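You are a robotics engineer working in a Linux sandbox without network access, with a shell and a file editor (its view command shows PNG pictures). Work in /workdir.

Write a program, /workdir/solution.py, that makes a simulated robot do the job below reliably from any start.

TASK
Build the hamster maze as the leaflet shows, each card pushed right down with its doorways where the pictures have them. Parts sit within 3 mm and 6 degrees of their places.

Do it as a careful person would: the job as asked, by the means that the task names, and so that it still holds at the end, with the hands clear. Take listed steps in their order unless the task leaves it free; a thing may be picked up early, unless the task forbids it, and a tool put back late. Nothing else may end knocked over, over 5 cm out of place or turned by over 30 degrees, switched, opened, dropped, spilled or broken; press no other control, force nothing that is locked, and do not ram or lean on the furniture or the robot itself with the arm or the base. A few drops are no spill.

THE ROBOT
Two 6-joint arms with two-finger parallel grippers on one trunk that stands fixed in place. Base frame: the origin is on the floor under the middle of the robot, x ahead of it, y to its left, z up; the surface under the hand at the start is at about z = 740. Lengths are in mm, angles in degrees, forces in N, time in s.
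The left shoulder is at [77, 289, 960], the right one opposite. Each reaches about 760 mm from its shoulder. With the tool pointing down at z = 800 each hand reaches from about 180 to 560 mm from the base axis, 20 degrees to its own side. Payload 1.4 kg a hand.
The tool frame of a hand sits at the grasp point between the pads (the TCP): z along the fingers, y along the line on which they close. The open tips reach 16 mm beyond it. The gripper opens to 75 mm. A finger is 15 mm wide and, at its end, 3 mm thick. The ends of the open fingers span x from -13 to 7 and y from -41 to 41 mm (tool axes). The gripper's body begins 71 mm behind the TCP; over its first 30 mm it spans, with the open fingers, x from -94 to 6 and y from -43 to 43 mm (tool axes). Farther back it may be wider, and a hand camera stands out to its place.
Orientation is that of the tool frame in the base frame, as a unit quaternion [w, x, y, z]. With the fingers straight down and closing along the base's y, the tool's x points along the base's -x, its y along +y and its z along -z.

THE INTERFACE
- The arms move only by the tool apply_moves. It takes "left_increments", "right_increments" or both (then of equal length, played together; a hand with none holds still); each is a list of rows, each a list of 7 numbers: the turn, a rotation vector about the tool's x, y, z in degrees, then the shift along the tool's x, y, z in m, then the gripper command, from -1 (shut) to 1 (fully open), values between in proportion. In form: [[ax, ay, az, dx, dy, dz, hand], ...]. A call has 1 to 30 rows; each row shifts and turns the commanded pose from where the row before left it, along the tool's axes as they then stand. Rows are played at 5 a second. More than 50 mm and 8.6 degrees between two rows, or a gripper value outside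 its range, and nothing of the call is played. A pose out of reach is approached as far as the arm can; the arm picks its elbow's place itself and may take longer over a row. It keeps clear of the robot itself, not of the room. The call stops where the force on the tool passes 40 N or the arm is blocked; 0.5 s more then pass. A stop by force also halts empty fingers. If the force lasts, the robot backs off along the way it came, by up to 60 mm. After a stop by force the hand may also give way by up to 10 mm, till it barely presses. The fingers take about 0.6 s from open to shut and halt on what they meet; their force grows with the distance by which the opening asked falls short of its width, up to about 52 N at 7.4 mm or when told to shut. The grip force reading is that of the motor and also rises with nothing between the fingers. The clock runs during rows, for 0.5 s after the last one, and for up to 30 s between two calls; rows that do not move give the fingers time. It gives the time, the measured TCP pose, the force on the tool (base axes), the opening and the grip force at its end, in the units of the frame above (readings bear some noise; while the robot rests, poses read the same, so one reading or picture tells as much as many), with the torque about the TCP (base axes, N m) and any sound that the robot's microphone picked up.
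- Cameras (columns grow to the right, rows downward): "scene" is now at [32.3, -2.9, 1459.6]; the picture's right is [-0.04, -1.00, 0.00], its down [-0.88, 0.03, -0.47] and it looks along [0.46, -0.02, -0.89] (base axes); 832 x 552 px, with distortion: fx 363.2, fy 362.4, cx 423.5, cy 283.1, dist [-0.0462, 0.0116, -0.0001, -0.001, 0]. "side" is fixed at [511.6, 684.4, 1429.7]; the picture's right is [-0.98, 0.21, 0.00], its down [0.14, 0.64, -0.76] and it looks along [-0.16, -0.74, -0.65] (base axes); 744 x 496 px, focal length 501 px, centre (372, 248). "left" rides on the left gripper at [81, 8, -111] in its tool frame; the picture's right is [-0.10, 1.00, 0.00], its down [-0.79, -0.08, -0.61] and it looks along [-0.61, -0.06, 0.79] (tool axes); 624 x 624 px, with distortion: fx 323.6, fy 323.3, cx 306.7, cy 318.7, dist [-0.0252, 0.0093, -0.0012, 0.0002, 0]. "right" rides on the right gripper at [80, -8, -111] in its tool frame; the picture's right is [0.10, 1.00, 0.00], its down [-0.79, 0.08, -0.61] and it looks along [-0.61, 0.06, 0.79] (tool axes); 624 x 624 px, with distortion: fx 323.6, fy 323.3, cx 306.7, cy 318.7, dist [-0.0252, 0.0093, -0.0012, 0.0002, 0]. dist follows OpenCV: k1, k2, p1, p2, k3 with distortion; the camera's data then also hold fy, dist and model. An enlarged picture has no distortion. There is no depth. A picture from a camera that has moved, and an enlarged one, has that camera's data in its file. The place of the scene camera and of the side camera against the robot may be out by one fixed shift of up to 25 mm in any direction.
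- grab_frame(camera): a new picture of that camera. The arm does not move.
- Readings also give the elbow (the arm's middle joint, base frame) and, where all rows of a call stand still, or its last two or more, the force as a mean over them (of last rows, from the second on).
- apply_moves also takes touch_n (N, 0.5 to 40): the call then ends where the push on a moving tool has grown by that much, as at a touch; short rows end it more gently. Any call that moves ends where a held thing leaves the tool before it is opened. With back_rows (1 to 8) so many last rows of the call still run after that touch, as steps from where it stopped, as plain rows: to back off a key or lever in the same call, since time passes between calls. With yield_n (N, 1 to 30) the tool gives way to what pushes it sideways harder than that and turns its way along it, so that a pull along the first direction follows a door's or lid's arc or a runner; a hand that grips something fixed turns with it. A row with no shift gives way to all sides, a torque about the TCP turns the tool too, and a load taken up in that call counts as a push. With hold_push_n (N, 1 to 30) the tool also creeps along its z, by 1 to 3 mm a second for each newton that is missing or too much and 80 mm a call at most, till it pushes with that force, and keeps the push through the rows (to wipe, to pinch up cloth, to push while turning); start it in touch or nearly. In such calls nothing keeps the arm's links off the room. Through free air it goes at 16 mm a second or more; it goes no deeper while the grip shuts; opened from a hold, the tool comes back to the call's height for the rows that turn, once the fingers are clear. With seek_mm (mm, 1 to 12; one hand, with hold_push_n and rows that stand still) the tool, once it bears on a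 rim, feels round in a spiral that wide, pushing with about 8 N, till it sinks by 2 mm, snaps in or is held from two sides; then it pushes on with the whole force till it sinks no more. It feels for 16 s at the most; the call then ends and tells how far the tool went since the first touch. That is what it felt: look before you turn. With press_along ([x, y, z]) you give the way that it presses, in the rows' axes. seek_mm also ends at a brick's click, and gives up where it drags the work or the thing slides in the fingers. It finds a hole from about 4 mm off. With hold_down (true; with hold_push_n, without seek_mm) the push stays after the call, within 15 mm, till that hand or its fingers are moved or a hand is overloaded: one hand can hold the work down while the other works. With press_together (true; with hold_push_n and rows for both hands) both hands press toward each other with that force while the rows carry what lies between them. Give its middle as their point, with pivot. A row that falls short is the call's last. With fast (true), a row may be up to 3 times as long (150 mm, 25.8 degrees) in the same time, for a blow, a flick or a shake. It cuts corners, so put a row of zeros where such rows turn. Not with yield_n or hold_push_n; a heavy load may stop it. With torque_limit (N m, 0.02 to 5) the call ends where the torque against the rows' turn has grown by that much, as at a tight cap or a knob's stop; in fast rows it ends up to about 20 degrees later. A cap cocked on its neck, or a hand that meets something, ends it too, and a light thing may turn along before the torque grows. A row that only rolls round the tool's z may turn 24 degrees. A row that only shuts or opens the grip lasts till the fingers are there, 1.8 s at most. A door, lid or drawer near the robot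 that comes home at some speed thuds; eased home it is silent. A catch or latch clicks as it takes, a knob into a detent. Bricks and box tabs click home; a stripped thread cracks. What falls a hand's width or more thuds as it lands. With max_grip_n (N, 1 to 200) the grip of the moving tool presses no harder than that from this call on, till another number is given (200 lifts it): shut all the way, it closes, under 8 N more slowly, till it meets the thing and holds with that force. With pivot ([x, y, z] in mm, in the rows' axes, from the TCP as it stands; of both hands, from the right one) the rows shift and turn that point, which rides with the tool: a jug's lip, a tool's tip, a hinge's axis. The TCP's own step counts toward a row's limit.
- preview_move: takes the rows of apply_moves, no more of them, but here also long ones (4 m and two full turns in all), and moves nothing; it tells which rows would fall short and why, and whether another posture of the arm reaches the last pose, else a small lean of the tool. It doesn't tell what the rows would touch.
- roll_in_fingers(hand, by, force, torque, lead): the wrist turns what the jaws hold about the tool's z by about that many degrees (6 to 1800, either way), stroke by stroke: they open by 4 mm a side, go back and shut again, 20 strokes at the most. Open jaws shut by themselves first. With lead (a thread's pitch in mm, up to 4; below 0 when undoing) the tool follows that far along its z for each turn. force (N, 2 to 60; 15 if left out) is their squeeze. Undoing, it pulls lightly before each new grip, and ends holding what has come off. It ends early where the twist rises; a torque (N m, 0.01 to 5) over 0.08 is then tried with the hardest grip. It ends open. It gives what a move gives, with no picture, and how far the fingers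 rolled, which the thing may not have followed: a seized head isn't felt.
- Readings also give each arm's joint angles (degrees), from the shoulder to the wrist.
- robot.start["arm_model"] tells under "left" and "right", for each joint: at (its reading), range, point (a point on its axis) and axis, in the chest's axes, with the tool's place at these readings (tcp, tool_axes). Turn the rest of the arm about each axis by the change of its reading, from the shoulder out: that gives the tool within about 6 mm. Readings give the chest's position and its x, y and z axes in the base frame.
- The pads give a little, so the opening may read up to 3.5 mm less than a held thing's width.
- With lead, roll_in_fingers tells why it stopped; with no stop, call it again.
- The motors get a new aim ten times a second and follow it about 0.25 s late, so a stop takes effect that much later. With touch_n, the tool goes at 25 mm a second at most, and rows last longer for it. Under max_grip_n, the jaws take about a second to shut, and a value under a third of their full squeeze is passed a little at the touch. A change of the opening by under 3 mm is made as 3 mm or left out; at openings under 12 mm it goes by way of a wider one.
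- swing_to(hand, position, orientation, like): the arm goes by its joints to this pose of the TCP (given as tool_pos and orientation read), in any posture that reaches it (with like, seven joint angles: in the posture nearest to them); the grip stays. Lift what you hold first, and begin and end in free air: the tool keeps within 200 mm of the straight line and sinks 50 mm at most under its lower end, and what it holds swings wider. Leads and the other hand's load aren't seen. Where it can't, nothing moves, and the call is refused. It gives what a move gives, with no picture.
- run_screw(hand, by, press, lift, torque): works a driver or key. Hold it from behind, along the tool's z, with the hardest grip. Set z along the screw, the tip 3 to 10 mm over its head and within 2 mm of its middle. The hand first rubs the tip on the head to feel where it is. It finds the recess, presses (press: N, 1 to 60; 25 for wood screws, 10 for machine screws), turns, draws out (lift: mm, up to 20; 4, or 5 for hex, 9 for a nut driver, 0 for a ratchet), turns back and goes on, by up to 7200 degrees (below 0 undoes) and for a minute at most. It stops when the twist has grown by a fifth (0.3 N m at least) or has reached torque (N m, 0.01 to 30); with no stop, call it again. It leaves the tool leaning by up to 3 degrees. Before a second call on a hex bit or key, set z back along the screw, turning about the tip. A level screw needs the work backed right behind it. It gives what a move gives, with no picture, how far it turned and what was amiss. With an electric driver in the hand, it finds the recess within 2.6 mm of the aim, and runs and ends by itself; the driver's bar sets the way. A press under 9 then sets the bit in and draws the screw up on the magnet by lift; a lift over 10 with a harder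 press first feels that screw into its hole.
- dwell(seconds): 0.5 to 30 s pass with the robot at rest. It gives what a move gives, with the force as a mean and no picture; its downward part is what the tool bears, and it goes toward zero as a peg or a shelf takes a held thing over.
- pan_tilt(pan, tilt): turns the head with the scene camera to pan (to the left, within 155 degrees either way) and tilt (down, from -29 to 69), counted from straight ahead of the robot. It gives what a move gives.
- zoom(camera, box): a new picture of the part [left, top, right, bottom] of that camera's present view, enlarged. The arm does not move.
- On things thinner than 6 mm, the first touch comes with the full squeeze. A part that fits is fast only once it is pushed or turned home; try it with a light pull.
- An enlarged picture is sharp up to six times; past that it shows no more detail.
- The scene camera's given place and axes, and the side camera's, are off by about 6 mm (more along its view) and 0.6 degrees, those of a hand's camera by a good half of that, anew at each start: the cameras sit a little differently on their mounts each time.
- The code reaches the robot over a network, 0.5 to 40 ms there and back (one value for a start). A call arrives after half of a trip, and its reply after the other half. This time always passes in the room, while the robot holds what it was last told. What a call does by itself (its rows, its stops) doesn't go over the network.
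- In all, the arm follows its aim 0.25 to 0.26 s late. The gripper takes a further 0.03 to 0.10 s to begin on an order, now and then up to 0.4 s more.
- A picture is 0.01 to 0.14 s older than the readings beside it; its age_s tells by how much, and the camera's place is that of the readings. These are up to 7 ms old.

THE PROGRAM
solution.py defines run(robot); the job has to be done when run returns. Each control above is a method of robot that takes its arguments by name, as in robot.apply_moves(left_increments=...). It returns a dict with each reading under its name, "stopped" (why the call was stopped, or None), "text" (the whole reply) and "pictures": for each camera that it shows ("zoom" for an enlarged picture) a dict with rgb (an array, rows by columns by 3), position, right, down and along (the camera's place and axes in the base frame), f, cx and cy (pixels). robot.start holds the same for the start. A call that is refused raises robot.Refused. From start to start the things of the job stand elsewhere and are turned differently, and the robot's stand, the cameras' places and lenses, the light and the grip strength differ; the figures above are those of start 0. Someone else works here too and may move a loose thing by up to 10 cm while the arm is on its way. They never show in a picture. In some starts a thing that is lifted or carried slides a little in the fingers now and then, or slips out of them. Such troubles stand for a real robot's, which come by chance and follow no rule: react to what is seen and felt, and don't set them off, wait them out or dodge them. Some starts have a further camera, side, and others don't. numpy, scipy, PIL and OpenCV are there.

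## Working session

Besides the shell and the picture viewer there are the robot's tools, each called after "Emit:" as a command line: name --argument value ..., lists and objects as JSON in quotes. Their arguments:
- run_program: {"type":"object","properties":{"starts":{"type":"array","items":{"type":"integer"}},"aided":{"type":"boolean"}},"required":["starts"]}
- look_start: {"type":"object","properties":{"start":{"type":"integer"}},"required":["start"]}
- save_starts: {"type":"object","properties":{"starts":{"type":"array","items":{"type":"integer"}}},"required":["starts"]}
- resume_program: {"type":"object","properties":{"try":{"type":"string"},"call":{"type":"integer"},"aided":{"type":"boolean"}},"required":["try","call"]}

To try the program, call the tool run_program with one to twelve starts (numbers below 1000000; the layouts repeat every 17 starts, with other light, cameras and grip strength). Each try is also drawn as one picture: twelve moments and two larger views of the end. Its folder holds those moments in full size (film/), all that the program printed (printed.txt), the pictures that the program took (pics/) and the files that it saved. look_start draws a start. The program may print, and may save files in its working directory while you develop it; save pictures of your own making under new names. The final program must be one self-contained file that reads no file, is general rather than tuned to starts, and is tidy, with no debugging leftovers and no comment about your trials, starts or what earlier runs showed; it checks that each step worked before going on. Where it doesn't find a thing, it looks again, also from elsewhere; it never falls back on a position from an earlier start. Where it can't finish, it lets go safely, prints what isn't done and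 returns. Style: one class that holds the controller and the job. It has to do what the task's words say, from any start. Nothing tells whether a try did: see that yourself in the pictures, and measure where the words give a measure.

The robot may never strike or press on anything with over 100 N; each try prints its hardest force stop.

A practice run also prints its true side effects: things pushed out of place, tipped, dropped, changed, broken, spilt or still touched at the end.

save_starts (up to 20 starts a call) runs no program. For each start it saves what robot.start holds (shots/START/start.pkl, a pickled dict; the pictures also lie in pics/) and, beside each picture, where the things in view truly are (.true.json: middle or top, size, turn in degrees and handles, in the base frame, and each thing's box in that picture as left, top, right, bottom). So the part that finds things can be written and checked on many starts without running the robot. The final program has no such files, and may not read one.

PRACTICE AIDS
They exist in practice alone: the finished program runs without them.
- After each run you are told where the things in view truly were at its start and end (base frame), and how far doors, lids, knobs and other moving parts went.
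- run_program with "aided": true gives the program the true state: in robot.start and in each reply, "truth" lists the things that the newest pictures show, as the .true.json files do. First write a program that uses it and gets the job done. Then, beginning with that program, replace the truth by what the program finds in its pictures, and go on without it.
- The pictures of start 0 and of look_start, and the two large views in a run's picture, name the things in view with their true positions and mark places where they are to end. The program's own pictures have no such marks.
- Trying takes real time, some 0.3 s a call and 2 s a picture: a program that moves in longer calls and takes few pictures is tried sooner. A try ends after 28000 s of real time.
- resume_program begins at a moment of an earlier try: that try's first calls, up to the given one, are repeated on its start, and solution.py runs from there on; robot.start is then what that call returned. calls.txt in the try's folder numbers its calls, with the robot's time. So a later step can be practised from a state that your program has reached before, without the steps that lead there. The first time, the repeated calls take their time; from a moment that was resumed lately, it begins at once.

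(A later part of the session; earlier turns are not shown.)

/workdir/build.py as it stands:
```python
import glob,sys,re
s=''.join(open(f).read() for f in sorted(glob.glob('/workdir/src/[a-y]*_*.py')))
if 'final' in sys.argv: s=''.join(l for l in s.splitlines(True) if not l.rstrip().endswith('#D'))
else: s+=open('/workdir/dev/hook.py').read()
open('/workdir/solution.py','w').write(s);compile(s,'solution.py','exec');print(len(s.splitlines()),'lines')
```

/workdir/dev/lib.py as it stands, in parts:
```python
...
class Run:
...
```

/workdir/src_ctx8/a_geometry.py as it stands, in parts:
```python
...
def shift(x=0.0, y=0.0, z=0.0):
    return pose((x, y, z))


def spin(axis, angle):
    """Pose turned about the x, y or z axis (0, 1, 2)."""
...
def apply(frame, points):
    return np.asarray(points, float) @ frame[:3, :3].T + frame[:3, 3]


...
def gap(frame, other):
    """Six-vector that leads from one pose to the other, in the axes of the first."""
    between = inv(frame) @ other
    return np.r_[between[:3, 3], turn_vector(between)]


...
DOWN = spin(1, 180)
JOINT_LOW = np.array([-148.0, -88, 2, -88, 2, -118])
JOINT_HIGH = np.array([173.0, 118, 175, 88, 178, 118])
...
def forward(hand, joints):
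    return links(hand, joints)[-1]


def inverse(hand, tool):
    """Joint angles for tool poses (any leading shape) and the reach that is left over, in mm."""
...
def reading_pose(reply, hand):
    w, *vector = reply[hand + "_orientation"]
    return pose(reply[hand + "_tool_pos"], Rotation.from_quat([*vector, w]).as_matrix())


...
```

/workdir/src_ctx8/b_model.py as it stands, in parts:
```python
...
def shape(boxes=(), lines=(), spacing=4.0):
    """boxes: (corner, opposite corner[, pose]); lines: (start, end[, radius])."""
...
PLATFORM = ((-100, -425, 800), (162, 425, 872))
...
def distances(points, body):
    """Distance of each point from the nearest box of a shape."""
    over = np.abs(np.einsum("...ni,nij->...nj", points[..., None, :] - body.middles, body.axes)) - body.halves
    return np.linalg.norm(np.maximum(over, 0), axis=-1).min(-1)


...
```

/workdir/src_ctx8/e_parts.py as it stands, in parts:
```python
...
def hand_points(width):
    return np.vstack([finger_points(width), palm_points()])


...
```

```bash
cd /workdir && cat src/h_job.py src/y_run.py dev/hook.py dev/full.py; cat Q S L
```

```text
    # ------------------------------------------------------------ handling

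    def pick(self, part):
        """Take a part up; gives the arm that holds it."""
        if not part.known:
            self.find(part)
        relief = relief_of(self.scenery(part))
        move = best_pick(self.arms, part, relief)
        if move.cost == np.inf:
            raise self.Setback("no hand can bring the " + part.name + " to its place")
        arm, grasp, width = move.arm, move.grasp.tool @ skewed(move.skew), move.grasp.width
        part.pose = part.pose @ move.twin
        gape = widest_gape(relief, part.pose @ grasp, width, least_gape(move.skew))
        self.log("PICK", part.name, arm.hand, round(move.cost, 1), "width", width, "gape", gape, move.skew, (part.pose @ grasp)[:3, 2], (part.pose @ grasp)[:3, 3])  #D
        self.set_grip(arm, width + gape)
        self.approach(arm, part.pose @ grasp, 45)
        self.follow(arm, part)
        self.descend(arm, shift(z=24) @ part.pose @ grasp, ROUGHLY)
        self.follow(arm, part)
        self.descend(arm, part.pose @ grasp, np.array([2, 0.4 + gape / 20, 4, 1.5, 2, 1.5]), 4)
        self.follow(arm, part)
        self.settle(arm, part.pose @ grasp, pose(FINGERTIP), np.array([1.2, 1.5 if part.loose else 0.7, 1, 1.2, 2, 1]))
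        self.log("at grasp", gap(part.pose @ grasp @ pose(FINGERTIP), tool_at(arm) @ pose(FINGERTIP)))  #D
        self.set_grip(arm, 0, max_grip_n=part.squeeze)
        self.log("width", arm.width)  #D
        if not max(1.5, width - 4.5) < arm.width < width + gape - 1.5:
            part.known = not part.loose
            self.set_grip(arm, width + gape)
            raise self.Setback("the fingers have missed the " + part.name)
        arm.hold = self.find_hold(arm, part, move.grasp.tool @ shift(move.skew[2]))
        arm.held, arm.held_width, part.pose = part, arm.width, None
        self.rise(arm, 35)
        self.watch(arm)
        return arm

    def rise(self, arm, height):
        self.stroke(arm, shift(z=height) @ tool_at(arm), free=False)

    def release(self, arm, rest):
        """Let go of the part in a hand, which then has the given pose, and draw the hand up."""
        part, arm.held = arm.held, None
        self.play(arm, [arm.joints], free=False)
        gape = widest_gape(relief_of(self.scenery(part)), tool_at(arm), arm.width, max(5, 12.5 - arm.width))
        self.set_grip(arm, arm.width + gape)
        part.pose = rest
        self.rise(arm, 45)

    def set_down(self, arm, place):
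        """Put a loose part down on its way."""
        part = arm.held
        self.approach(arm, place.pose @ inv(arm.hold), 45)
        self.watch(arm)
        self.descend(arm, shift(z=12) @ place.pose @ inv(arm.hold), ROUGHLY)
        self.watch(arm)
        for depth in (2, 5, 8):
            self.stroke(arm, shift(z=-depth) @ place.pose @ inv(arm.hold), 3, free=False)
            self.log("set down", gap(place.pose, tool_at(arm) @ arm.hold), (tool_at(arm) @ arm.hold)[2, 3] - place.pose[2, 3])  #D
            if (tool_at(arm) @ arm.hold)[2, 3] < place.pose[2, 3] + 1:
                break
        self.release(arm, place.rest)
        part.known = False

    def line_up(self, arm, goal, rim, slack, feet):
        """Bring what a hand holds over a goal's rim, onto the arc on which the shoulder alone lets it in.

        The other joints then stay as they are, and add no scatter.
        """
        def hover():
            entering = joints_for(arm, shift(z=rim - 1) @ goal @ inv(arm.hold))[0]
            return tool_at(arm, dipped(arm, entering, arm.hold, goal[2, 3] + rim + HOVER))

        allowed = np.array([*slack * 0.45, 3.5, 1, 0.7, np.degrees(0.45 * slack[1] / max(20, feet[:, 0].max()))])
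        self.descend(arm, shift(z=2) @ hover(), ROUGHLY, 3)
        for _ in range(3):
            self.watch(arm) if arm.held else self.look(arm)
            miss = misses(feet, tool_at(arm, dipped(arm, arm.joints, arm.hold, goal[2, 3] + rim - 1)) @ arm.hold, goal)
            self.log("hover", miss[[0, 3]].ravel(), (tool_at(arm) @ arm.hold)[2, 3] - goal[2, 3] - rim)  #D
            if (np.abs(miss[:, :2]) < 0.65 * slack).all():
                break
            self.settle(arm, hover(), arm.hold, allowed, dip=True)

    def sink(self, arm, goal, rim, entry=np.zeros(3), insist=0.6):
        """Bring what a hand holds down to a goal, in short steps; gives the height at which it stops."""
        hold = arm.hold

        def way(z):
            return pose(entry * np.interp(z - rim, [-25, -8, -3], [0, -1.2, 1])) @ shift(z=z) @ goal @ inv(hold)

        height, stalls = (tool_at(arm) @ hold)[2, 3] - goal[2, 3], 0
        while stalls < 2 and height > 0.5:
            if height > rim - 1.5:
                low = min(height - 3, max(height - 8, rim - 3.5))
                path = list(np.linspace(arm.joints, dipped(arm, arm.joints, hold, goal[2, 3] + low), 3)[1:])
            else:
                path = joints_for(arm, np.array([way(z) for z in np.linspace(height, max(height - 6.5, -4), 5)[1:]]))[0]
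            self.play(arm, path, free=False, insist=insist)
            before, height = height, (tool_at(arm) @ hold)[2, 3] - goal[2, 3]
            stalls = stalls + (0.7 if height > rim + 1.5 else 1) if before - height < 1.5 else 0
            self.log("down", gap(goal, tool_at(arm) @ hold))  #D
        return height

    def insert(self, arm, goal, rim):
        """Put the part in a hand into a seat and let go of it; tells whether it went in."""
        part = arm.held
        self.approach(arm, goal @ inv(arm.hold), max(45, rim + 20))
        self.watch(arm, closely=True)
        for aside in ((0, 0), (0, 0), (0, 0), (1, 0), (-1, 0), (0, 0.5), (0, -0.5)):
            aim = goal @ shift(*part.slack * aside)
            self.line_up(arm, pose(part.entry) @ aim, rim, part.slack, part.feet)
            down = self.sink(arm, aim, rim, part.entry) < 1
            if down or misses(part.feet, self.watch(arm, closely=True), goal)[:, 2].max() < 0.8 * rim - 1:
                self.log("IN", part.name, down)  #D
                self.release(arm, goal)
                return True
            self.log("CAUGHT", misses(part.feet, tool_at(arm) @ arm.hold, goal)[[0, 3]].ravel())  #D
            self.stroke(arm, shift(z=rim + 12) @ goal @ inv(arm.hold), 4, free=False)
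        return False

    def put_back(self, arm):
        """Free a hand of a part that will not go in, to take it anew."""
        part = arm.held
        if part.loose:
            self.set_down(arm, best_place(self.arms, arm, relief_of(self.scenery(part)), False))
        elif not self.insert(arm, part.home, RACK_TOP):
            raise self.Setback("the " + part.name + " will not go back into its rack")

    def press(self, part):
        """Push a card down in its seat with shut fingers, where it stands highest; gives how high it then feels."""
        relief, half = relief_of(self.scenery(part)), part.feet.max()
        spot = np.clip(30 * part.pose[2, 0], -0.6, 0.6) * half
        pushes = top_grasps(part.top + 3, spot + np.linspace(-0.3, 0.3, 7) * half, (0,))
        costs = np.array([grasp_costs(arm, relief, part.pose, pushes, -3, 15) for arm in self.arms])
        a, k = least(costs + [abs(push.tool[0, 2]) * 4 + abs(apply(push.tool, FINGERTIP)[0] - spot) / 15 for push in pushes])
        if costs[a, k] == np.inf:
            raise self.Setback("no hand can push the " + part.name + " down")
        arm, tool = self.arms[a], part.pose @ pushes[k].tool
        arm.hold = pose(min(TIP_CORNERS, key=lambda corner: apply(tool, corner)[2]), tool[:3, :3].T @ part.goal[:3, :3])
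        along = apply(inv(part.goal) @ tool, arm.hold[:3, 3])[0]
        below = part.goal @ shift(along, 0, part.top - 4)
        rim = max(4, apply(inv(below) @ part.pose, (along, 0, part.top))[2])
        self.set_grip(arm, 0, max_grip_n=15)
        self.approach(arm, tool, 25)
        self.look(arm)
        self.line_up(arm, below, rim + 1, np.array([6, 1.4]), np.zeros((4, 3)))
        high = self.sink(arm, below, rim - 1) - 4
        self.log("pressed", high)  #D
        for aside in (3, -3, 0):
            if high > 1.5:
                high = self.sink(arm, below @ shift(aside), np.inf, insist=2) - 4
                self.log("pressed", high)  #D
        self.rise(arm, 40)
        return high

    def inspect(self, part):
        """Look across a card or the flag in its seat, and correct its pose; gives the doubt about its height."""
        views = []
        if part.feet.max() < 30:
            for arm in self.arms:
                self.park(arm)
            views.append(self.side_view(part, part.goal))
        arm, tool = self.viewpoint(part, [part.goal, part.goal @ spin(2, 180)])
        if arm:
            self.approach(arm, tool, 0)
            views.append(self.look_at(arm, part))
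        starts = [shift(z=z) @ part.goal for z in (0, 5, 10, 16, 22, 28, 35, 42)]
        starts += [part.goal @ spin(2, angle) for angle in (-45, -30, -15, 15, 30, 45) if part.swivel > 1]
        fit = max((fit_edges(views, part.shape, start, part.seating, (8, 6, 4, 3, 2, 2)) for start in starts),
                  key=lambda fit: fit.share - fit.pose[2, 3] / 200)
        self.log("inspect", arm.hand, round(fit.share, 2), int(fit.count), gap(part.goal, fit.pose), fit.doubt)  #D
        part.pose = fit.pose
        if fit.share < 0.5:
            part.known = False
            raise self.Setback("the " + part.name + " is not in its seat")
        return fit.doubt[2]

    def check(self, part):
        """Look at a part that has been let go in its seat, and push a card down that stands high."""
        def height():
            return misses(part.feet, part.pose, part.goal)[:, 2].max()

        if part.loose:
            part.known = False
            self.find(part)
            miss = min(np.abs(misses(part.feet, part.pose @ twin, part.goal)).max() for twin in part.twins)
            part.done = miss < 2.8 and part.pose[2, 2] > 0.995
            self.log("placed", part.done, miss)  #D
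            return
        doubt = self.inspect(part)
        if part.swivel > 1:
            part.done = height() < 2.5 and size(gap(part.goal, part.pose)[3:]) < 5
        else:
            part.done = height() + doubt < 2
            for _ in range(3):
                if not part.done:
                    felt = self.press(part)
                    doubt = self.inspect(part)
                    part.done = felt < 2 and height() < 1.5 + 2 * doubt or height() + doubt < 2
        self.log("placed", part.done)  #D
        part.pose = part.goal if part.done else part.pose

    def advance(self, part):
        """Bring a part to its goal, or a move nearer to it."""
        arm = next((arm for arm in self.arms if arm.held is part), None) or self.pick(part)
        place = best_place(self.arms, arm, relief_of(self.scenery(part)), True)
        self.log("PLACE", round(place.cost, 1), place.pose[:3, 3], place.pose[:3, 2], place.rest is None)  #D
        if place.rest is not None:
            self.set_down(arm, place)
        elif self.insert(arm, place.pose, part.rim):
            self.check(part)
        else:
            self.put_back(arm)
            raise self.Setback("the " + part.name + " has not gone into its seat")

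    def recover(self):
        for arm in self.arms:
            if arm.held and arm.width < arm.held_width - 2:
                arm.held.pose, arm.held.known, arm.held = tool_at(arm) @ arm.hold, False, None
            if tool_at(arm)[2, 3] < 100:
                self.rise(arm, 45)

    def do_step(self, parts):
        """Work on the parts of one of the leaflet's steps, each in turn, until all are in place."""
        while not all(part.done for part in parts):
            waiting = [arm.held for arm in self.arms if arm.held] or [part for part in parts if not part.done]
            part = max(waiting, key=lambda part: min(part.patience, PATIENCE - 5))
            if part.patience <= 0:
                raise self.Setback("the " + part.name + " will not go to its place")
            part.patience -= 1
            try:
                self.advance(part)
            except self.Setback as setback:
                self.log("SETBACK", setback)  #D
                self.setback()  #D
                part.patience -= 1
                self.recover()

    def build(self):
        for arm in self.arms:
            self.play(arm, list(np.linspace(arm.joints, POISED, 14)[1:]))
            self.find_mount(arm)
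        self.find_kit()
        for arm in self.arms:
            self.look(arm)
        self.survey()
        steps = [self.parts[:3]] + [[part] for part in self.parts[3:]]
        steps = [steps[k] for k in self.STEPS]  #D
        for parts in steps:
            self.do_step(parts)
        for arm in self.arms:
            self.park(arm)


def run(robot):
    MazeBuilder(robot).build()

import pickle,time,traceback,os
np.set_printoptions(precision=2,suppress=True,linewidth=220)
_TC={};MazeBuilder.STEPS=range(9);MazeBuilder.PRESS=False;_TR={};_NEW=[];_F=open('log.txt','w');_K=[];_T=[];_t0=time.time()
def _log(self,*a): print('%4d'%getattr(self,'_n',0),*[round(float(x),2) if isinstance(x,(float,np.floating)) else x for x in a],flush=True,file=_F)
def _keep(self,arm,view):
    _K.append(dict(n=self._n,pic=self._p,hand=arm.hand,camera=view.camera,tool=view.tool,width=arm.width,held=arm.held and self.parts.index(arm.held) if False else next((i for i,p in enumerate(self.parts) if p is arm.held),None),hold=arm.hold,poses=[p.pose for p in self.parts],joints=arm.joints,errors=arm.errors,mount=arm.mount))
    for name,c,t in _NEW:
        if any(a.held and a.held.name.split()[0 if 'hurdle' not in a.held.name else 1] in name and size(c-(tool_at(a)@a.hold)[:3,3])<90 for a in self.arms): continue
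        old=[o for o in _TR.setdefault(name,[]) if np.abs(o[0]-c).max()<1.5 and abs(o[1][0]-t['yaw'])<2 and abs(o[1][1]-t['tilt'])<2]
        if not old:
            if len(_TR[name])>('hurdle' in name): self.log('   TRUE',name,c,'yaw',t['yaw'],'tilt',t['tilt'],'foot',t['foot_top_z'][0]-757)
            _TR[name]=_TR[name][-2 if 'hurdle' in name else 99:]+[(c,(t['yaw'],t['tilt']))]
def _truth(self,arm,tool):
    for name,c,t in _NEW:
        if arm.held.name.split()[0 if 'hurdle' not in arm.held.name else 1] in name:
            P=tool@arm.hold;m=apply(P,arm.held.middle if arm.held.loose else [18,0,57.5] if arm.held.name=='flag' else arm.held.shape.middles[0])
            if size(c-m)<40: self.log('   TRUE held minus est',c-m,'tilt',t['tilt'],'est',np.degrees(np.arccos(P[2,2].clip(-1,1))))
def _keep_side(self,view,part,frame): _K.append(dict(_K[-1],n=self._n,pic=self._p,camera=view.camera,side=True,screen=vars(view.screen),frame=frame,part=[i for i,p in enumerate(self.parts) if p is part][0]))
MazeBuilder.truth=_truth;MazeBuilder.keep_side=_keep_side
def _trace(self,arm,path,start,free,reply):
    _T.append(dict(n=self._n,hand=arm.hand,start=start,goal=path[-1],steps=len(path),end=arm.joints,aim=arm.aim,free=free,friction=arm.friction.copy(),F=reply[arm.hand+'_force']))
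MazeBuilder.MAXSET=3;MazeBuilder.MAXT=1500;_S=[]
def _setback(self):
    _S.append(1)
    if len(_S)>=self.MAXSET: raise RuntimeError('too many setbacks')
MazeBuilder.setback=_setback;MazeBuilder.log=_log;MazeBuilder.keep=_keep;MazeBuilder.trace=_trace
class _Spy:
    def __init__(s,robot): s.r=robot;s.start=robot.start;s.Refused=robot.Refused;MazeBuilder._n=0;MazeBuilder._p=0
    def __getattr__(s,name):
        def call(**kw):
            if time.time()-_t0>MazeBuilder.MAXT: raise RuntimeError('too long')
            t=time.time();r=getattr(s.r,name)(**kw);_TC[name]=_TC.get(name,0)+time.time()-t;MazeBuilder._n+=1
            if r['pictures']: MazeBuilder._p+=1
            if r['pictures'] and 'truth' in r:
                o=np.array([t for t in s.start['truth'] if 'blue' in t['name']][0]['centre'])-[15,190,0];_NEW[:]=[(t['name'],np.array(t['centre'])-[o[0],o[1],757],t) for t in r['truth'] if 'yaw' in t]
            snd=[l for l in r['text'].split('\n') if 'sound' in l or 'microphone' in l or 'left the' in l]
            if r.get('stopped'): print('STOPPED',MazeBuilder._n,r['stopped'],file=_F)
            if snd: print('SOUND',MazeBuilder._n,snd,file=_F)
            return r
        return call
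_run=run
def run(robot):
    try: _run(_Spy(robot))
    except (RuntimeError,MazeBuilder.Setback) as e: print('ABORT',e)
    except Exception: print(traceback.format_exc()[-700:])
    finally: pickle.dump((_K,_T),open('log.pkl','wb'));print('real',round(time.time()-_t0),'cpu',round(time.process_time()),{k:round(v) for k,v in _TC.items()});print('\n'*0)
MazeBuilder.MAXT=2400
#!/bin/bash
# one line per move
./L $1 | awk '$2=="PICK"{printf "\n%s %s %s %s",$1,$3,$4,($4=="left"||$4=="right")?$5:$5" "$6} $2=="CAUGHT"{printf " C@%s",$1} $2=="IN"{printf " IN%s",($NF=="True")?"":"(high)"} $2=="set"{printf " set"} $2=="pressed"{printf " p%s",$3} $2=="placed"{printf " %s %s",$3,$4} $2=="SETBACK"||$1=="STOPPED"||$1=="SOUND"||$2=="SHORT"||$2=="REFUSED"{printf "\n   !! %s\n",substr($0,1,150)} /SLID/{printf " SLID@%s",$1} END{print ""}'
#!/bin/bash
# short log
./L $1 | grep -v "route\|look \|sighting\|mount\|overview\|leaflet\| kit \|gripped\|SHORT" | sed 's/the force on the tool passed its limit at//; s/(the readings are.*//' | cut -c1-${2:-170}
#!/bin/bash
# usage: ./L start  -> log of the newest run of that start
d=$(ls -d /workdir/runs/*_start$1 | tail -1); sed 's/array//g; s/np.float64//g; s/  */ /g; s/\[ /[/g; s/ \]/]/g' $d/log.txt
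```

```bash
cd /workdir && ./S 37 200 | sed -n 1,200p | grep -v "^ *[0-9]* down" | tail -60; ./L 42 | cut -c1-260 | tail -30; cat dev/v.py; cat dev/lib.py
```

```text
 21 examine purple cup [-49.06 408.37 -6.] 0.81 83 0.87 [-49.03 408.03 -6.] [0. 0. 1.] [(0.97, 0), (0.58, 180), (0.57, 88), (0.53, 88)]
 21 study [0.97 0.58 0.57 0.53]
 21 PICK purple cup left 10.9 width 30.5 gape 22 (0, 0, 0) [-0. -0. -1.] [-49. 409.03 2.]
 25 follow 0.9 83 0.92 [0.51 -0.78 0.06]
 29 follow 0.59 53 0.92 [1.09 -1.11 0.62]
 33 follow 0.5 45 0.9 [-0.1 -1. -0.63]
 34 at grasp [-0.34 -0.07 -0.15 0.35 -0.08 -0.33]
 35 width 29.8
 36 TRUE purple treat cup [-47. 408. -6.] yaw 49.0 tilt 0 foot -17.0
 39 held 0.68 59 [-0. -0.01 -0. 0.01 -0. -0.] slid 0.69 60 [0.08 -0.2 0.] 0.15 
 39 TRUE held minus est [-2.39 -1.41 0.65] tilt 0 est 1.5
 39 PLACE 10.5 [-42. 10. 6.] [0. 0. 1.] False
 42 held 0.55 47 [0. -0.01 -0. -0.01 -0. 0.] slid 0.56 48 [0. 0.06 -0.19] 0.16 
 42 TRUE held minus est [-0.57 -2. 2.1] tilt 1 est 0.42
 46 held 0.54 46 [-0. -0.02 -0. -0.02 -0. 0.] slid 0.55 47 [0.01 -0.01 -0.12] 0.09 
 46 TRUE held minus est [-0.72 -1.6 2.74] tilt 2 est 0.3
 47 set down [-0.31 -1.28 -1.57 -0.42 -0.09 -0.1] -1.57
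 54 TRUE purple treat cup [-42. 7. 17.] yaw 6.0 tilt 0 foot 6.0
 55 examine purple cup [-42. 10. 17.] 0.78 68 0.64 [-42.48 7.03 17.] [0. 0. 1.] [(0.85, 0), (0.49, 88), (0.48, 135), (0.47, 180)]
 55 study [0.85 0.49 0.48 0.47]
 55 PICK purple cup right 3.9 width 30.5 gape 22 (0, 0, 0) [-0.35 0.36 -0.87] [-39.08 3.55 27.43]
 61 follow 0.96 103 0.68 [1.53 0.2 0.02]
 65 follow 0.92 99 0.75 [-1.54 -0.17 -0.]
 68 follow 0.91 97 0.81 [0.02 0.24 0.01]
 71 at grasp [-0.3 -0.04 0.07 -0.31 0.13 0.1]
 72 width 29.8
 76 held 0.79 81 [0.01 -0.04 0. 0.11 0. -0.01] slid 0.85 87 [-0.01 0.46 0.52] 0.49 
 76 TRUE held minus est [-0.24 -0.04 0.41] tilt 1 est 1.13
 76 PLACE 1.9 [62. -93. 6.] [0. 0. 1.] True
 83 side view scene 0.83 25 [0.29 -0.23 0.23 -0. -0. -0.01] [0.73 0.41 1.28]
 83 closely 0.8 83 [0.14 -0.07 -0.02 0.01 -0.2 -0.02] slid 0.8 83 [0.11 -0.41 -0.24] 0.66 
 83 TRUE held minus est [0.38 0.78 -0.56] tilt 0 est 0.76
 86 held 0.79 81 [-0.01 -0.01 -0. -0.03 -0. -0.] slid 0.79 81 [-0. -0.44 -0.22] 0.28 
 86 TRUE held minus est [-0.17 0.69 0.2] tilt 1 est 0.66
 86 hover [0.97 -0.76 2.55 0.97 -0.76 2.55] 6.35
 88 IN purple cup True
 94 TRUE purple treat cup [61. -92. 17.] yaw -173.0 tilt 0 foot 6.0
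 95 examine purple cup [62. -93. 17.] 0.69 62 0.31 [61.26 -92.3 17.] [0. 0. 1.] [(0.67, 0), (0.46, 88), (0.45, 88), (0.42, 180)]
 95 study [0.67 0.46 0.45 0.42]
 95 placed True 0.74
 100 examine right hurdle [-9.81 219.23 9.] 0.92 149 0.91 [-10.13 219.09 9.] [-0. -0. 1.] [(1.13, 0), (0.9, 180), (0.55, 90), (0.51, 90)]
 100 study [1.13 0.9 0.55 0.51]
 100 PICK right hurdle left 27.9 width 44 gape 13.36 (-6, -24, 0) [-0.06 -0.35 -0.93] [-8.88 224.38 26.18]
 104 follow 1.0 10 1.0 [-0.63 -0.47 0.21]
 108 follow 0.0 0 0 [0. 0. 0.]
 108 SETBACK the right hurdle is not where it was
 113 examine right hurdle [-9.35 219.23 9.] 0.95 156 0.91 [-10.19 219.11 9.] [0. 0. 1.] [(1.15, 0), (0.93, 180), (0.53, 90), (0.52, 90)]
 113 study [1.15 0.93 0.53 0.52]
 113 PICK right hurdle left 27.9 width 44 gape 13.36 (-6, -24, 0) [-0.06 -0.35 -0.93] [-8.94 224.39 26.18]
 117 follow 1.0 10 1.0 [0.56 -0.27 0.16]
 120 follow 0.0 0 0 [0. 0. 0.]
 120 SETBACK the right hurdle is not where it was
 125 examine right hurdle [-10.57 219.6 9.] 0.94 152 0.91 [-10.19 219.02 9.] [0. 0. 1.] [(1.14, 0), (0.92, 180), (0.55, 90), (0.53, 90)]
 125 study [1.14 0.92 0.55 0.53]
 125 PICK right hurdle left 27.9 width 44 gape 13.36 (-6, -24, 0) [-0.06 -0.35 -0.93] [-8.94 224.3 26.18]
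 129 follow 1.0 10 1.0 [0.41 -0.16 0.11]
 132 follow 0.0 0 0 [0. 0. 0.]
 132 SETBACK the right hurdle is not where it was
 20 look left 0.86 1215 [-0.44 4.78 -1.38 -0.6 0.37 0.2] [0.07 0.06 0.15 0.02]
 21 examine purple cup [-168.2 243.37 -1.86] 0.49 48 0.85 [-167.47 243.88 -1.86] [-1. 0.01 0.03] [(0.65, 88), (0.55, 88), (0.46, 135), (0.36, 180)]
 21 study [0.65 0.55 0.46 0.36]
 21 route 1 0 36
 22 SHORT left None ["left hand out of reach, approached as far as the arm can: row 3 (row 3: the arm would meet the robot's body; short by 2.0 mm and 4.0 degrees)"]
 23 route 1 0 34
 24 SHORT left None ["left hand out of reach, approached as far as the arm can: row 1 (row 1: the arm would meet the robot's body; short by 3.0 mm and 5.0 degrees)"]
 25 route 1 0 34
 26 SHORT left None ["left hand out of reach, approached as far as the arm can: row 1 (row 1: the arm would meet the robot's body; short by 3.0 mm and 5.0 degrees)"]
 27 SETBACK the left arm is blocked
 28 route 1 0 10
 31 look left 0.85 1174 [0.33 -0.04 -0.01 0. 0.09 0.03] [0.07 0.06 0.15 0.02]
 32 examine purple cup [-167.47 243.88 -1.86] 0.37 37 0.79 [-167.53 243.93 -1.86] [-1. 0.02 0.03] [(0.52, 88), (0.48, 92), (0.48, 140), (0.42, 136)]
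 32 route 1 0 36
 33 SHORT left None ["left hand out of reach, approached as far as the arm can: row 3 (row 3: the arm would meet the robot's body; short by 2.0 mm and 4.0 degrees)"]
 34 route 1 0 35
 35 SHORT left None ["left hand out of reach, approached as far as the arm can: row 1 (row 1: the arm would meet the robot's body; short by 3.0 mm and 5.0 degrees)"]
 36 route 1 0 35
 37 SHORT left None ["left hand out of reach, approached as far as the arm can: row 1 (row 1: the arm would meet the robot's body; short by 3.0 mm and 5.0 degrees)"]
 38 SETBACK the left arm is blocked
 39 route 1 0 9
 42 look left 0.85 1188 [0.07 -0.03 -0.07 0.01 0.03 -0.01] [0.07 0.06 0.15 0.02]
 43 examine purple cup [-167.47 243.88 -1.86] 0.42 42 0.86 [-167.57 243.96 -1.86] [-1. 0.02 0.03] [(0.59, 88), (0.55, 92), (0.47, 88), (0.46, 141)]
 43 route 1 0 36
 44 SHORT left None ["left hand out of reach, approached as far as the arm can: row 3 (row 3: the arm would meet the robot's body; short by 2.0 mm and 4.0 degrees)"]
 45 route 1 0 35
 46 SHORT left None ["left hand out of reach, approached as far as the arm can: row 1 (row 1: the arm would meet the robot's body; short by 3.0 mm and 5.0 degrees)"]
 47 route 1 0 35
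 48 SHORT left None ["left hand out of reach, approached as far as the arm can: row 1 (row 1: the arm would meet the robot's body; short by 3.0 mm and 4.0 degrees)"]
 49 SETBACK the left arm is blocked
# usage: v.py start n1 n2 ... : overlays of looks at those call numbers
import sys;A=sys.argv[1:]
exec(open('/workdir/dev/lib.py').read())
run=sorted(glob.glob('/workdir/runs/*_start'+A[0]))[-1] if not A[0].startswith('runs') else A[0]
K,T=pickle.load(open(run+'/log.pkl','rb'));fs=sorted(f for f in glob.glob(run+'/pics/*.png') if '/000_' not in f);parts=kit_parts();ims=[]
for a in A[1:]:
    n,*z=a.split(':');k=min(K,key=lambda k:abs(k['n']-int(n)));v=make_view(loadpic(fs[k['pic']-1]));v.camera=k['camera'];zoom=float(z[0]) if z else 1
    if len(z)>1: im=cv2.resize(v.rgb[:,:,::-1].astype(np.uint8),None,fx=zoom,fy=zoom,interpolation=cv2.INTER_CUBIC)
    else:
      im=overlay(v,joined([maze_shape(),board_shape()]),np.eye(4),k=zoom,col=(255,255,0))
      for i,(p,P) in enumerate(zip(parts,k['poses'])):
        if i==k['held']: P=k['tool']@k['hold']
        if P is not None and (p.loose or i==k['held']): overlay(v,p.shape,P,im,(0,255,0),zoom)
    c=np.clip((project(v,apply(k['tool'],[0,0,12]))*zoom).astype(int),312,np.array(im.shape[1::-1])-312);im=im[c[1]-312:c[1]+312,c[0]-312:c[0]+312].copy()
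    cv2.putText(im,str(k['n']),(5,25),0,.8,(0,0,255),2);ims.append(im)
sheet(ims,min(3,len(ims)),w=520 if len(ims)>2 else None)
import glob,pickle,json,time,sys
_s=''.join(open(_f).read() for _f in sorted(glob.glob('/workdir/src/[a-y]*_*.py')));open('/tmp/all.py','w').write(_s);exec(compile(_s,'/tmp/all.py','exec'))
np.set_printoptions(precision=2,suppress=True,linewidth=190)
def loadpic(path):
    path=path.replace('.png','').replace('.json','')
    d=json.load(open(path+'.json'));d['rgb']=cv2.imread(path+'.png')[:,:,::-1].copy()
    return d
LAY=[(373,-40),(373,60),(473,10),(423,10),(373,-40),(473,60),(473,110),(423,10),(373,60),(523,-40),(373,110),(473,-40),(373,160),(423,60),(423,110),(423,160),(423,160)]
def overlay(view,body,frame,im=None,col=(255,0,255),k=1):
    if im is None: im=cv2.resize(view.rgb[:,:,::-1].astype(np.uint8),None,fx=k,fy=k,interpolation=cv2.INTER_CUBIC)
    P,T=in_sight(view,body,frame,9999)
    if len(P):
      for a,b in zip(project(view,apply(frame,P-T*.7)),project(view,apply(frame,P+T*.7))): cv2.line(im,tuple((((a+.5)*k-.5)*16).astype(int)),tuple((((b+.5)*k-.5)*16).astype(int)),col,1,16,4)
    return im
def sheet(ims,n,path='/tmp/a.png',w=None):
    if w: ims=[cv2.resize(i,(w,round(w*ims[0].shape[0]/ims[0].shape[1])),interpolation=cv2.INTER_AREA) for i in ims]
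    ims=list(ims)+[np.zeros_like(ims[0])]*(-len(ims)%n)
    cv2.imwrite(path,np.vstack([np.hstack(ims[i:i+n]) for i in range(0,len(ims),n)]))
def rpose(r,h):
    q=r[h+'_orientation'];return pose(r[h+'_tool_pos'],Rotation.from_quat([*q[1:],q[0]]).as_matrix())
def fullkit():
    L=[maze_shape(),board_shape()]
    for y,d in((190,(-93,31,93)),(252,(-93,-31,93))): L.append(moved(shift(15,y),card_shape(121,56,d,(-62,0,62))))
    for y,d in((-180,(-62,)),(-232,(-62,62)),(-284,(0,62))): L.append(moved(shift(35,y),card_shape(90,56,d,(),(-31,31))))
    for x in(0,75): L.append(moved(shift(x,-345)@spin(2,-90),card_shape(24,76)))
    L.append(moved(shift(100,345)@spin(2,-90),flag_shape()))
    return joined(L)
def coarse(v,K,F,pivot):
    eye=v.camera
    g=np.arange(-7.5,7.6,1.25)
    tr=[eye@nudge(np.array([0,0,0,a,b,c]))@inv(eye)@F for a in g for b in g for c in np.arange(-6,6.1,2)]
    rk=rank_poses(v,K,F,tr,5);best=None;used=[]
    for T in rk:
        if any(np.abs(gap(T,U)[3:]).max()<1.5 for U in used): continue
        used.append(T)
        f=fit_edges([v],K,T,[15,15,15,3,3,3],[14,10,7,5,3,2,2],apply(inv(F),pivot),700)
        if best is None or f.share>best.share: best=f;best.n=len(used)
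        if len(used)>=5 or best.share>.6: break
    return best
def load_data(run):
    D=pickle.load(open(run+'/data.pkl','rb'));fs=sorted(f for f in glob.glob(run+'/pics/*.png') if '/000_' not in f)
    n=int(run.split('start')[1]);cx,cy=LAY[n%17]
    for t in D['things']: t['p']=np.array(t['centre'])-[cx,cy,757]
    for v in D['views']:
        v['file']=fs[v['pic']-1]
    D['n']=n;D['room']=Bag(**D['room']);return D
def data_view(v):
    w=make_view(loadpic(v['file']));w.camera=v['camera'];w.screen=Bag(**v['screen']);return w
DATA=sorted(glob.glob('/workdir/runs/01[34]_start*'))
class Run:
    def __init__(s,name):
        s.dir=sorted(glob.glob('/workdir/runs/*_start'+name))[-1] if not name.startswith('runs') else '/workdir/'+name
        s.K,s.T=pickle.load(open(s.dir+'/log.pkl','rb'))[:2];fs=sorted(f for f in glob.glob(s.dir+'/pics/*.png') if '/000_' not in f)
        s.files=dict(zip([int(l.split()[0]) for l in open(s.dir+'/calls.txt') if l.split()[-1] in('grab_frame','zoom')],fs))
    def view(s,n,without=None):
        """the picture of call n (look or hand zoom) with corrected camera; screen = hand + scenery"""
        n=min(s.files,key=lambda m:abs(m-n));k=[k for k in s.K if k['n']<=n][-1];base=make_view(loadpic(s.files[k['n']]));v=make_view(loadpic(s.files[n]))
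        v.camera=k['camera']@inv(base.given)@v.given;v.k=k;parts=kit_parts();v.parts=parts;v.n=n
        v.scen=solid(joined([maze_shape(),board_shape()]+[moved(P,p.shape) for i,(p,P) in enumerate(zip(parts,k['poses'])) if P is not None and i!=without and i!=k['held']]))
        v.screen=joined([moved(k['tool'],hand_shape(k['width'])),v.scen]);return v
def crop(v,body,frame,mid,k=2,r=200,label=''):
    im=overlay(v,body,frame,k=k,col=(0,255,0));c=(project(v,apply(frame,mid))*k).astype(int);im=np.pad(im,((r,r),(r,r),(0,0)));im=im[c[1]:c[1]+2*r,c[0]:c[0]+2*r].copy();cv2.putText(im,label,(5,22),0,.6,(0,0,255),2);return im
```

```bash
cd /workdir && python3 dev/v.py 37 99 103 107 && cp /tmp/a.png /tmp/b.png; ./L 42 | cut -c1-200 | head -32; sed -n 14,24p runs/029*start42/calls.txt | cut -c1-300
```

```text
 3 mount left 0.96 [0.3 -0.39 8.51 0.01 -0.18 0.05]
 6 mount right 0.97 [-0.26 -3.51 -2.3 0.22 0.18 -0.02]
 9 kit 0.83 [380.91 69.47 759.17] [0.24 0.58 -0.33]
 9 leaflet 0.86 [210.85 -76.31 -16.99] -1.63
 10 look left 0.87 693 [-7.71 11.05 1.73 -1.21 0.71 -0.56] [0.4 0.29 0.32 0.03]
 11 look right 0.85 682 [-4.41 10.52 -3.16 -0.03 -1.77 3.02] [0.5 0.34 0.41 0.04]
 11 route 1 0 27
 12 route 1 0 27
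 16 overview 0.83 [-0.04 -0.03 0.13 -0. 0.02 -0.]
 17 sighting purple cup [-168 242 9] 0.98 [-168.2 243.37 -1.86]
 17 sighting right hurdle [-170 82 9] 0.94 [-167.66 82.63 -11.]
 17 sighting left hurdle [22 350 9] 0.98 [17.57 346.04 9.]
 17 route 1 0 48
 20 look left 0.86 1215 [-0.44 4.78 -1.38 -0.6 0.37 0.2] [0.07 0.06 0.15 0.02]
 21 examine purple cup [-168.2 243.37 -1.86] 0.49 48 0.85 [-167.47 243.88 -1.86] [-1. 0.01 0.03] [(0.65, 88), (0.55, 88), (0.46, 135), (0.36, 180)]
 21 study [0.65 0.55 0.46 0.36]
 21 route 1 0 36
 22 SHORT left None ["left hand out of reach, approached as far as the arm can: row 3 (row 3: the arm would meet the robot's body; short by 2.0 mm and 4.0 degrees)"]
 23 route 1 0 34
 24 SHORT left None ["left hand out of reach, approached as far as the arm can: row 1 (row 1: the arm would meet the robot's body; short by 3.0 mm and 5.0 degrees)"]
 25 route 1 0 34
 26 SHORT left None ["left hand out of reach, approached as far as the arm can: row 1 (row 1: the arm would meet the robot's body; short by 3.0 mm and 5.0 degrees)"]
 27 SETBACK the left arm is blocked
 28 route 1 0 10
 31 look left 0.85 1174 [0.33 -0.04 -0.01 0. 0.09 0.03] [0.07 0.06 0.15 0.02]
 32 examine purple cup [-167.47 243.88 -1.86] 0.37 37 0.79 [-167.53 243.93 -1.86] [-1. 0.02 0.03] [(0.52, 88), (0.48, 92), (0.48, 140), (0.42, 136)]
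 32 route 1 0 36
 33 SHORT left None ["left hand out of reach, approached as far as the arm can: row 3 (row 3: the arm would meet the robot's body; short by 2.0 mm and 4.0 degrees)"]
 34 route 1 0 35
 35 SHORT left None ["left hand out of reach, approached as far as the arm can: row 1 (row 1: the arm would meet the robot's body; short by 3.0 mm and 5.0 degrees)"]
 36 route 1 0 35
 37 SHORT left None ["left hand out of reach, approached as far as the arm can: row 1 (row 1: the arm would meet the robot's body; short by 3.0 mm and 5.0 degrees)"]
14 22.3 s pan_tilt
15 23.3 s dwell
16 23.3 s grab_frame
17 23.5 s zoom
18 34.8 s apply_moves
19 36.0 s apply_moves
20 36.0 s grab_frame
21 36.3 s zoom
22 39.3 s apply_moves
23 40.0 s swing_to
24 40.9 s apply_moves
```

View /tmp/b.png

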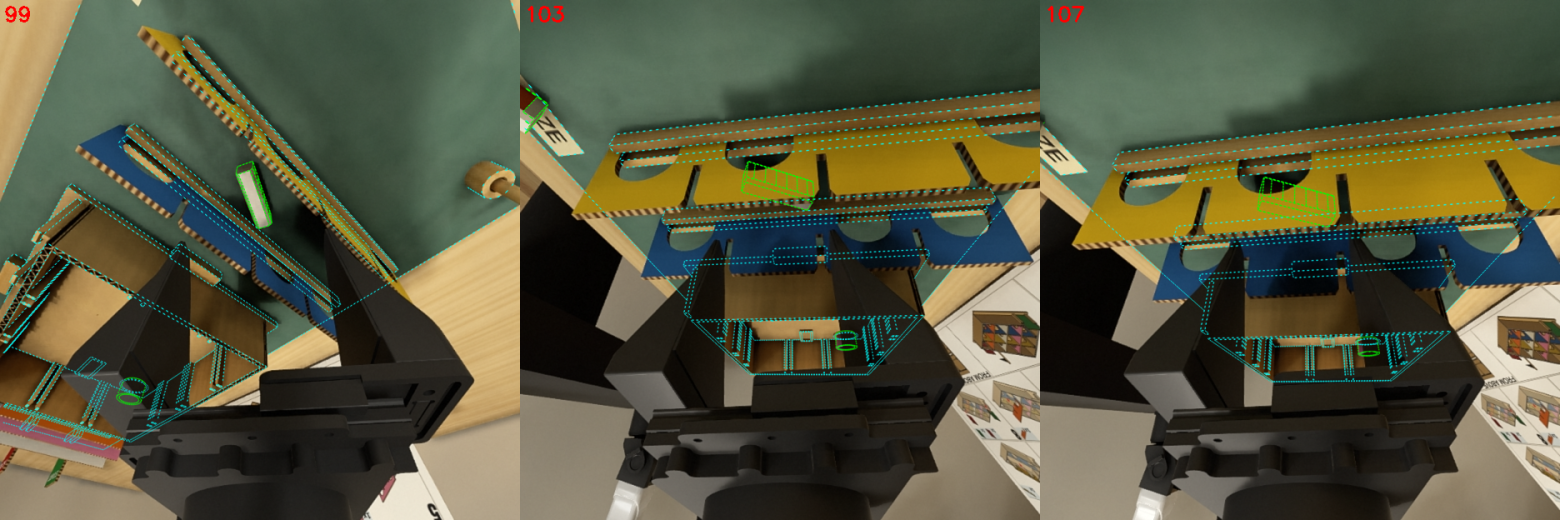

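```bash
cd /workdir && cat > dev/t50.py <<'E'
exec(open('/workdir/dev/lib.py').read())
R=Run('42')
for t in R.T:
    if t['n']>=18:
        print(t['n'],t['hand'],'start',t['start'],'goal',t['goal'],'end',t['end'],'aim',t['aim'])
        for key in('end','aim'):
            F=forward(t['hand'],t[key]);P=apply(F,hand_points(75));d=distances(P,shape([PLATFORM]));print('   ',key,F[:3,3],F[:3,2],F[:3,0],'dist',d.min(),hand_points(75)[d.argmin()],P[d.argmin()])
E
python3 dev/t50.py | head -24; ls runs/029*start42/ runs/029*start42/film | head -40; grep -n "PLATFORM" src/*.py | cut -c1-140
```

```text
18 left start [-0.38 -9.17 80.01 45.48 89.74 -0.26] goal [  2.43  -9.18 147.35  41.07  88.94 -18.5 ] end [  2.5   -9.17 147.56  40.68  89.07 -18.12] aim [  2.96  -8.6  148.35  39.39  87.79 -19.32]
    end [207.89 304.53 836.15] [ 0.02 -0.02 -1.  ] [-0.94  0.35 -0.02] dist 18.530286040224368 [  7.   -57.75 -37.5 ] [180.41 253.59 874.09]
    aim [206.93 300.53 831.47] [ 0.01 -0.04 -1.  ] [-0.93  0.38 -0.03] dist 15.457083143120988 [  7.   -60.25 -42.5 ] [177.02 249.15 875.64]
23 left start [  2.51  -9.17 147.56  40.68  89.07 -18.32] goal [-27.73   1.39 133.2   57.3   80.56  30.67] end [  0.9   -7.75 147.01  41.41  88.87 -15.47] aim [  0.6   -7.62 147.05  41.48  88.5  -15.6 ]
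    end [204.71 306.17 835.15] [-0.01 -0.02 -1.  ] [-0.96  0.28  0.01] dist 20.261524722460496 [  7.   -57.75 -37.5 ] [182.17 253.48 873.95]
    aim [203.79 305.98 834.73] [-0.02 -0.03 -1.  ] [-0.96  0.28  0.01] dist 19.67874396434369 [  7.   -57.75 -37.5 ] [181.58 253.47 873.97]
25 left start [  0.9   -7.75 147.01  41.41  88.87 -15.47] goal [-27.73   1.39 133.2   57.3   80.56  30.67] end [  0.9   -7.75 146.99  41.4   88.88 -15.47] aim [  0.59  -7.7  146.99  41.49  88.61 -15.4 ]
    end [204.84 306.2  835.18] [-0.01 -0.02 -1.  ] [-0.96  0.28  0.01] dist 20.383420234105095 [  7.   -57.75 -37.5 ] [182.29 253.51 873.97]
    aim [204.28 306.14 835.11] [-0.01 -0.02 -1.  ] [-0.96  0.28  0.01] dist 20.29477092543848 [  7.   -57.75 -37.5 ] [182.17 253.48 874.21]
27 left start [  0.9   -7.75 146.99  41.4   88.88 -15.47] goal [-27.73   1.39 133.2   57.3   80.56  30.67] end [  0.89  -7.75 146.99  41.4   88.86 -15.47] aim [  0.61  -7.62 146.96  41.48  88.69 -15.4 ]
    end [204.84 306.18 835.17] [-0.01 -0.02 -1.  ] [-0.96  0.28  0.01] dist 20.381363811630933 [  7.   -57.75 -37.5 ] [182.29 253.49 873.98]
    aim [204.35 306.36 835.02] [-0.01 -0.02 -1.  ] [-0.96  0.28  0.01] dist 20.369523663177425 [  7.   -57.75 -37.5 ] [182.27 253.64 874.05]
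28 left start [  0.89  -7.75 146.99  41.4   88.86 -15.47] goal [  0.86 -13.86 140.06  54.45  88.86 -15.51] end [  0.77 -14.36 140.41  54.23  88.86 -15.47] aim [  0.39 -15.24 139.05  55.9   88.71 -15.7 ]
    end [204.42 306.49 879.78] [-0.01 -0.02 -1.  ] [-0.96  0.28 -0.  ] dist 24.234760569599786 [  7.   -40.75  12.  ] [186.23 269.09 868.61]
    aim [206.44 307.15 887.5 ] [ 0.   -0.02 -1.  ] [-0.96  0.28 -0.01] dist 26.815233068683565 [  7.   -40.75  12.  ] [188.48 269.67 876.25]
29 left start [  0.77 -14.36 140.41  54.23  88.86 -15.47] goal [  2.97  -9.43 147.81  40.69  88.27 -17.77] end [  2.51  -8.76 147.98  40.7   88.27 -17.83] aim [  3.5   -7.93 148.74  39.14  87.12 -18.72]
    end [203.97 302.13 833.9 ] [ 0.   -0.03 -1.  ] [-0.94  0.35 -0.01] dist 15.350750366374045 [  7.   -57.75 -37.5 ] [177.32 251.57 872.95]
    aim [203.5  296.98 828.67] [-0.   -0.05 -1.  ] [-0.93  0.38 -0.02] dist 12.46266465704549 [  7.   -60.25 -42.5 ] [174.33 246.06 873.85]
34 left start [  2.7   -8.64 147.99  40.5   88.26 -17.92] goal [-27.74   1.34 133.22  57.28  80.54  30.67] end [  2.1   -8.02 148.05  40.51  88.38 -16.37] aim [  1.82  -7.9  148.01  40.71  88.07 -16.29]
    end [202.22 302.5  832.  ] [-0.01 -0.03 -1.  ] [-0.95  0.32  0.  ] dist 15.560914612193518 [  7.   -60.25 -42.5 ] [176.96 248.77 876.29]
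    aim [201.34 302.26 831.99] [-0.02 -0.03 -1.  ] [-0.95  0.31  0.  ] dist 15.34369179584948 [  7.   -57.75 -37.5 ] [177.34 250.82 871.59]
36 left start [  2.1   -8.02 148.05  40.51  88.38 -16.37] goal [-27.74   1.34 133.22  57.28  80.54  30.67] end [  2.    -7.94 148.02  40.49  88.37 -16.37] aim [  1.9   -7.89 148.02  40.59  88.2  -16.2 ]
    end [202.35 302.68 831.92] [-0.01 -0.03 -1.  ] [-0.95  0.32  0.  ] dist 15.781688620260777 [  7.   -60.25 -42.5 ] [177.2  248.93 876.23]
    aim [201.79 302.34 831.88] [-0.01 -0.03 -1.  ] [-0.95  0.31  0.  ] dist 15.649373028285662 [  7.   -60.25 -42.5 ] [177.02 248.59 876.4 ]
runs/029_start42/:
calls.txt
film
film.png
log.pkl
log.txt
pics
printed.txt
solution.py

runs/029_start42/film:
00_0s.png
01_5s.png
02_11s.png
03_18s.png
04_23s.png
05_23s.png
06_35s.png
07_40s.png
08_46s.png
09_59s.png
10_65s.png
11_69s.png
src/b_model.py:163:PLATFORM = ((-100, -425, 800), (162, 425, 872))
src/g_see.py:20:        bodies = [moved(self.arms[0].base, shape([PLATFORM]))]
src/g_see.py:71:        self.room = solid(joined([moved(frame, leaflet_shape()) for frame in stands] + [moved(inv(level), shape([PLATFORM]))
```

```bash
cd /workdir && cat dev/mk.py && cat > dev/prev.py <<'E'
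import re
def run(robot):
    out=[];rng=np.random.default_rng(1);hand='left';here=reading_pose(robot.start,hand);t0=time.time()
    while len(out)<900 and time.time()-t0<420:
        y=rng.uniform(-60,470);z=rng.uniform(750,930);R=spin(2,rng.uniform(-120,120))@spin(1,rng.uniform(-50,50))@spin(0,rng.uniform(-15,15))@DOWN
        xs=np.arange(300,110,-7.);T=np.array([shift(x,y,z)@R for x in xs]);q,reach=inverse(hand,T)
        ok=(reach>5)&(q>JOINT_LOW+3).all(1)&(q<JOINT_HIGH-3).all(1)
        if not ok[:14].all(): continue
        n=len(ok) if ok.all() else ok.argmin();T=T[:n]
        via=shift(z=70)@T[0];rows=[];last=here
        for P in [via,*T]:
            s=gap(last,P);last=P;rows.append([*s[3:],*s[:3]/1000,1.0])
        try: r=robot.preview_move(left_increments=np.array(rows).tolist())
        except robot.Refused as e: print('ref',e);continue
        out.append((T,r['text']))
    pickle.dump(out,open('prev.pkl','wb'));print(len(out));print(out[0][1][:900]);print(out[1][1][:900])
E
python3 dev/mk.py dev/prev.py; python3 - <<'E'
import json,glob
for n in range(17):
    f=f'/workdir/shots/{n}/pics/000_scene.true.json'
    fs=glob.glob(f'/workdir/shots/{n}/**/*scene*.true.json',recursive=True)
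    d=json.load(open(fs[0]));d=d if isinstance(d,list) else d.get('things',d)
    print(n,[(t['name'][:6],[round(x) for x in t['centre']],t.get('yaw'),t.get('tilt')) for t in d if 'cup' in t['name'] or 'hurdle' in t['name']])
E
```

```text
import sys,subprocess
subprocess.run(['python3','/workdir/build.py'])
s=open('/workdir/solution.py').read()+''.join(open(f).read() for f in sys.argv[1:])
open('/workdir/solution.py','w').write(s);compile(s,'s','exec')
1843 lines
0 [('stripe', [537, 96, 746], 92.0, 90), ('stripe', [277, 370, 749], 44.0, 0), ('purple', [517, 13, 768], -5.0, 0)]
1 [('stripe', [361, 447, 766], -127.0, 0), ('stripe', [499, 442, 766], 37.0, 0), ('purple', [424, 406, 768], 125.0, 0)]
2 [('stripe', [315, 241, 762], 17.0, 46), ('stripe', [541, 393, 766], -129.0, 0), ('purple', [481, 395, 768], 69.0, 0)]
3 [('stripe', [283, 306, 766], -61.0, 0), ('stripe', [413, 229, 766], -27.0, 0), ('purple', [374, 418, 751], 50.0, 0)]
4 [('stripe', [275, 342, 766], 81.0, 0), ('stripe', [416, 337, 766], -152.0, 0), ('purple', [372, 273, 768], 89.0, 0)]
5 [('stripe', [635, 414, 746], 89.0, 90), ('stripe', [426, 378, 766], -172.0, 0), ('purple', [561, 470, 751], -175.0, 0)]
6 [('stripe', [455, 425, 766], -56.0, 0), ('stripe', [492, 491, 766], 157.0, 0), ('purple', [300, 469, 755], 88.0, 88)]
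7 [('stripe', [331, 346, 766], -107.0, 0), ('stripe', [259, 38, 746], 104.0, 90), ('purple', [457, 429, 755], -5.0, 88)]
8 [('stripe', [391, 406, 766], -109.0, 0), ('stripe', [205, 143, 746], 64.0, 90), ('purple', [206, 304, 755], -91.0, 88)]
9 [('stripe', [461, 237, 766], 175.0, 0), ('stripe', [646, 127, 766], 180.0, 0), ('purple', [495, 374, 751], 180.0, 0)]
10 [('stripe', [491, 527, 749], -158.0, 180), ('stripe', [226, 480, 766], 140.0, 0), ('purple', [208, 423, 751], 103.0, 0)]
11 [('stripe', [390, 333, 766], 47.0, 0), ('stripe', [338, 326, 766], 120.0, 0), ('purple', [298, 57, 755], 86.0, 88)]
12 [('stripe', [225, 449, 766], 103.0, 0), ('stripe', [377, 564, 746], 9.0, 90), ('purple', [236, 567, 755], 2.0, 88)]
13 [('stripe', [275, 299, 766], -56.0, 0), ('stripe', [369, 470, 749], -35.0, 0), ('purple', [406, 421, 768], -103.0, 0)]
14 [('stripe', [358, 427, 766], -61.0, 0), ('stripe', [289, 284, 766], -112.0, 0), ('purple', [482, 519, 751], -179.0, 0)]
15 [('stripe', [491, 527, 766], -106.0, 0), ('stripe', [345, 540, 766], -5.0, 0), ('purple', [346, 470, 768], -33.0, 0)]
16 [('stripe', [413, 516, 766], 137.0, 0), ('stripe', [471, 317, 766], -171.0, 0), ('purple', [270, 570, 751], -45.0, 0)]
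```

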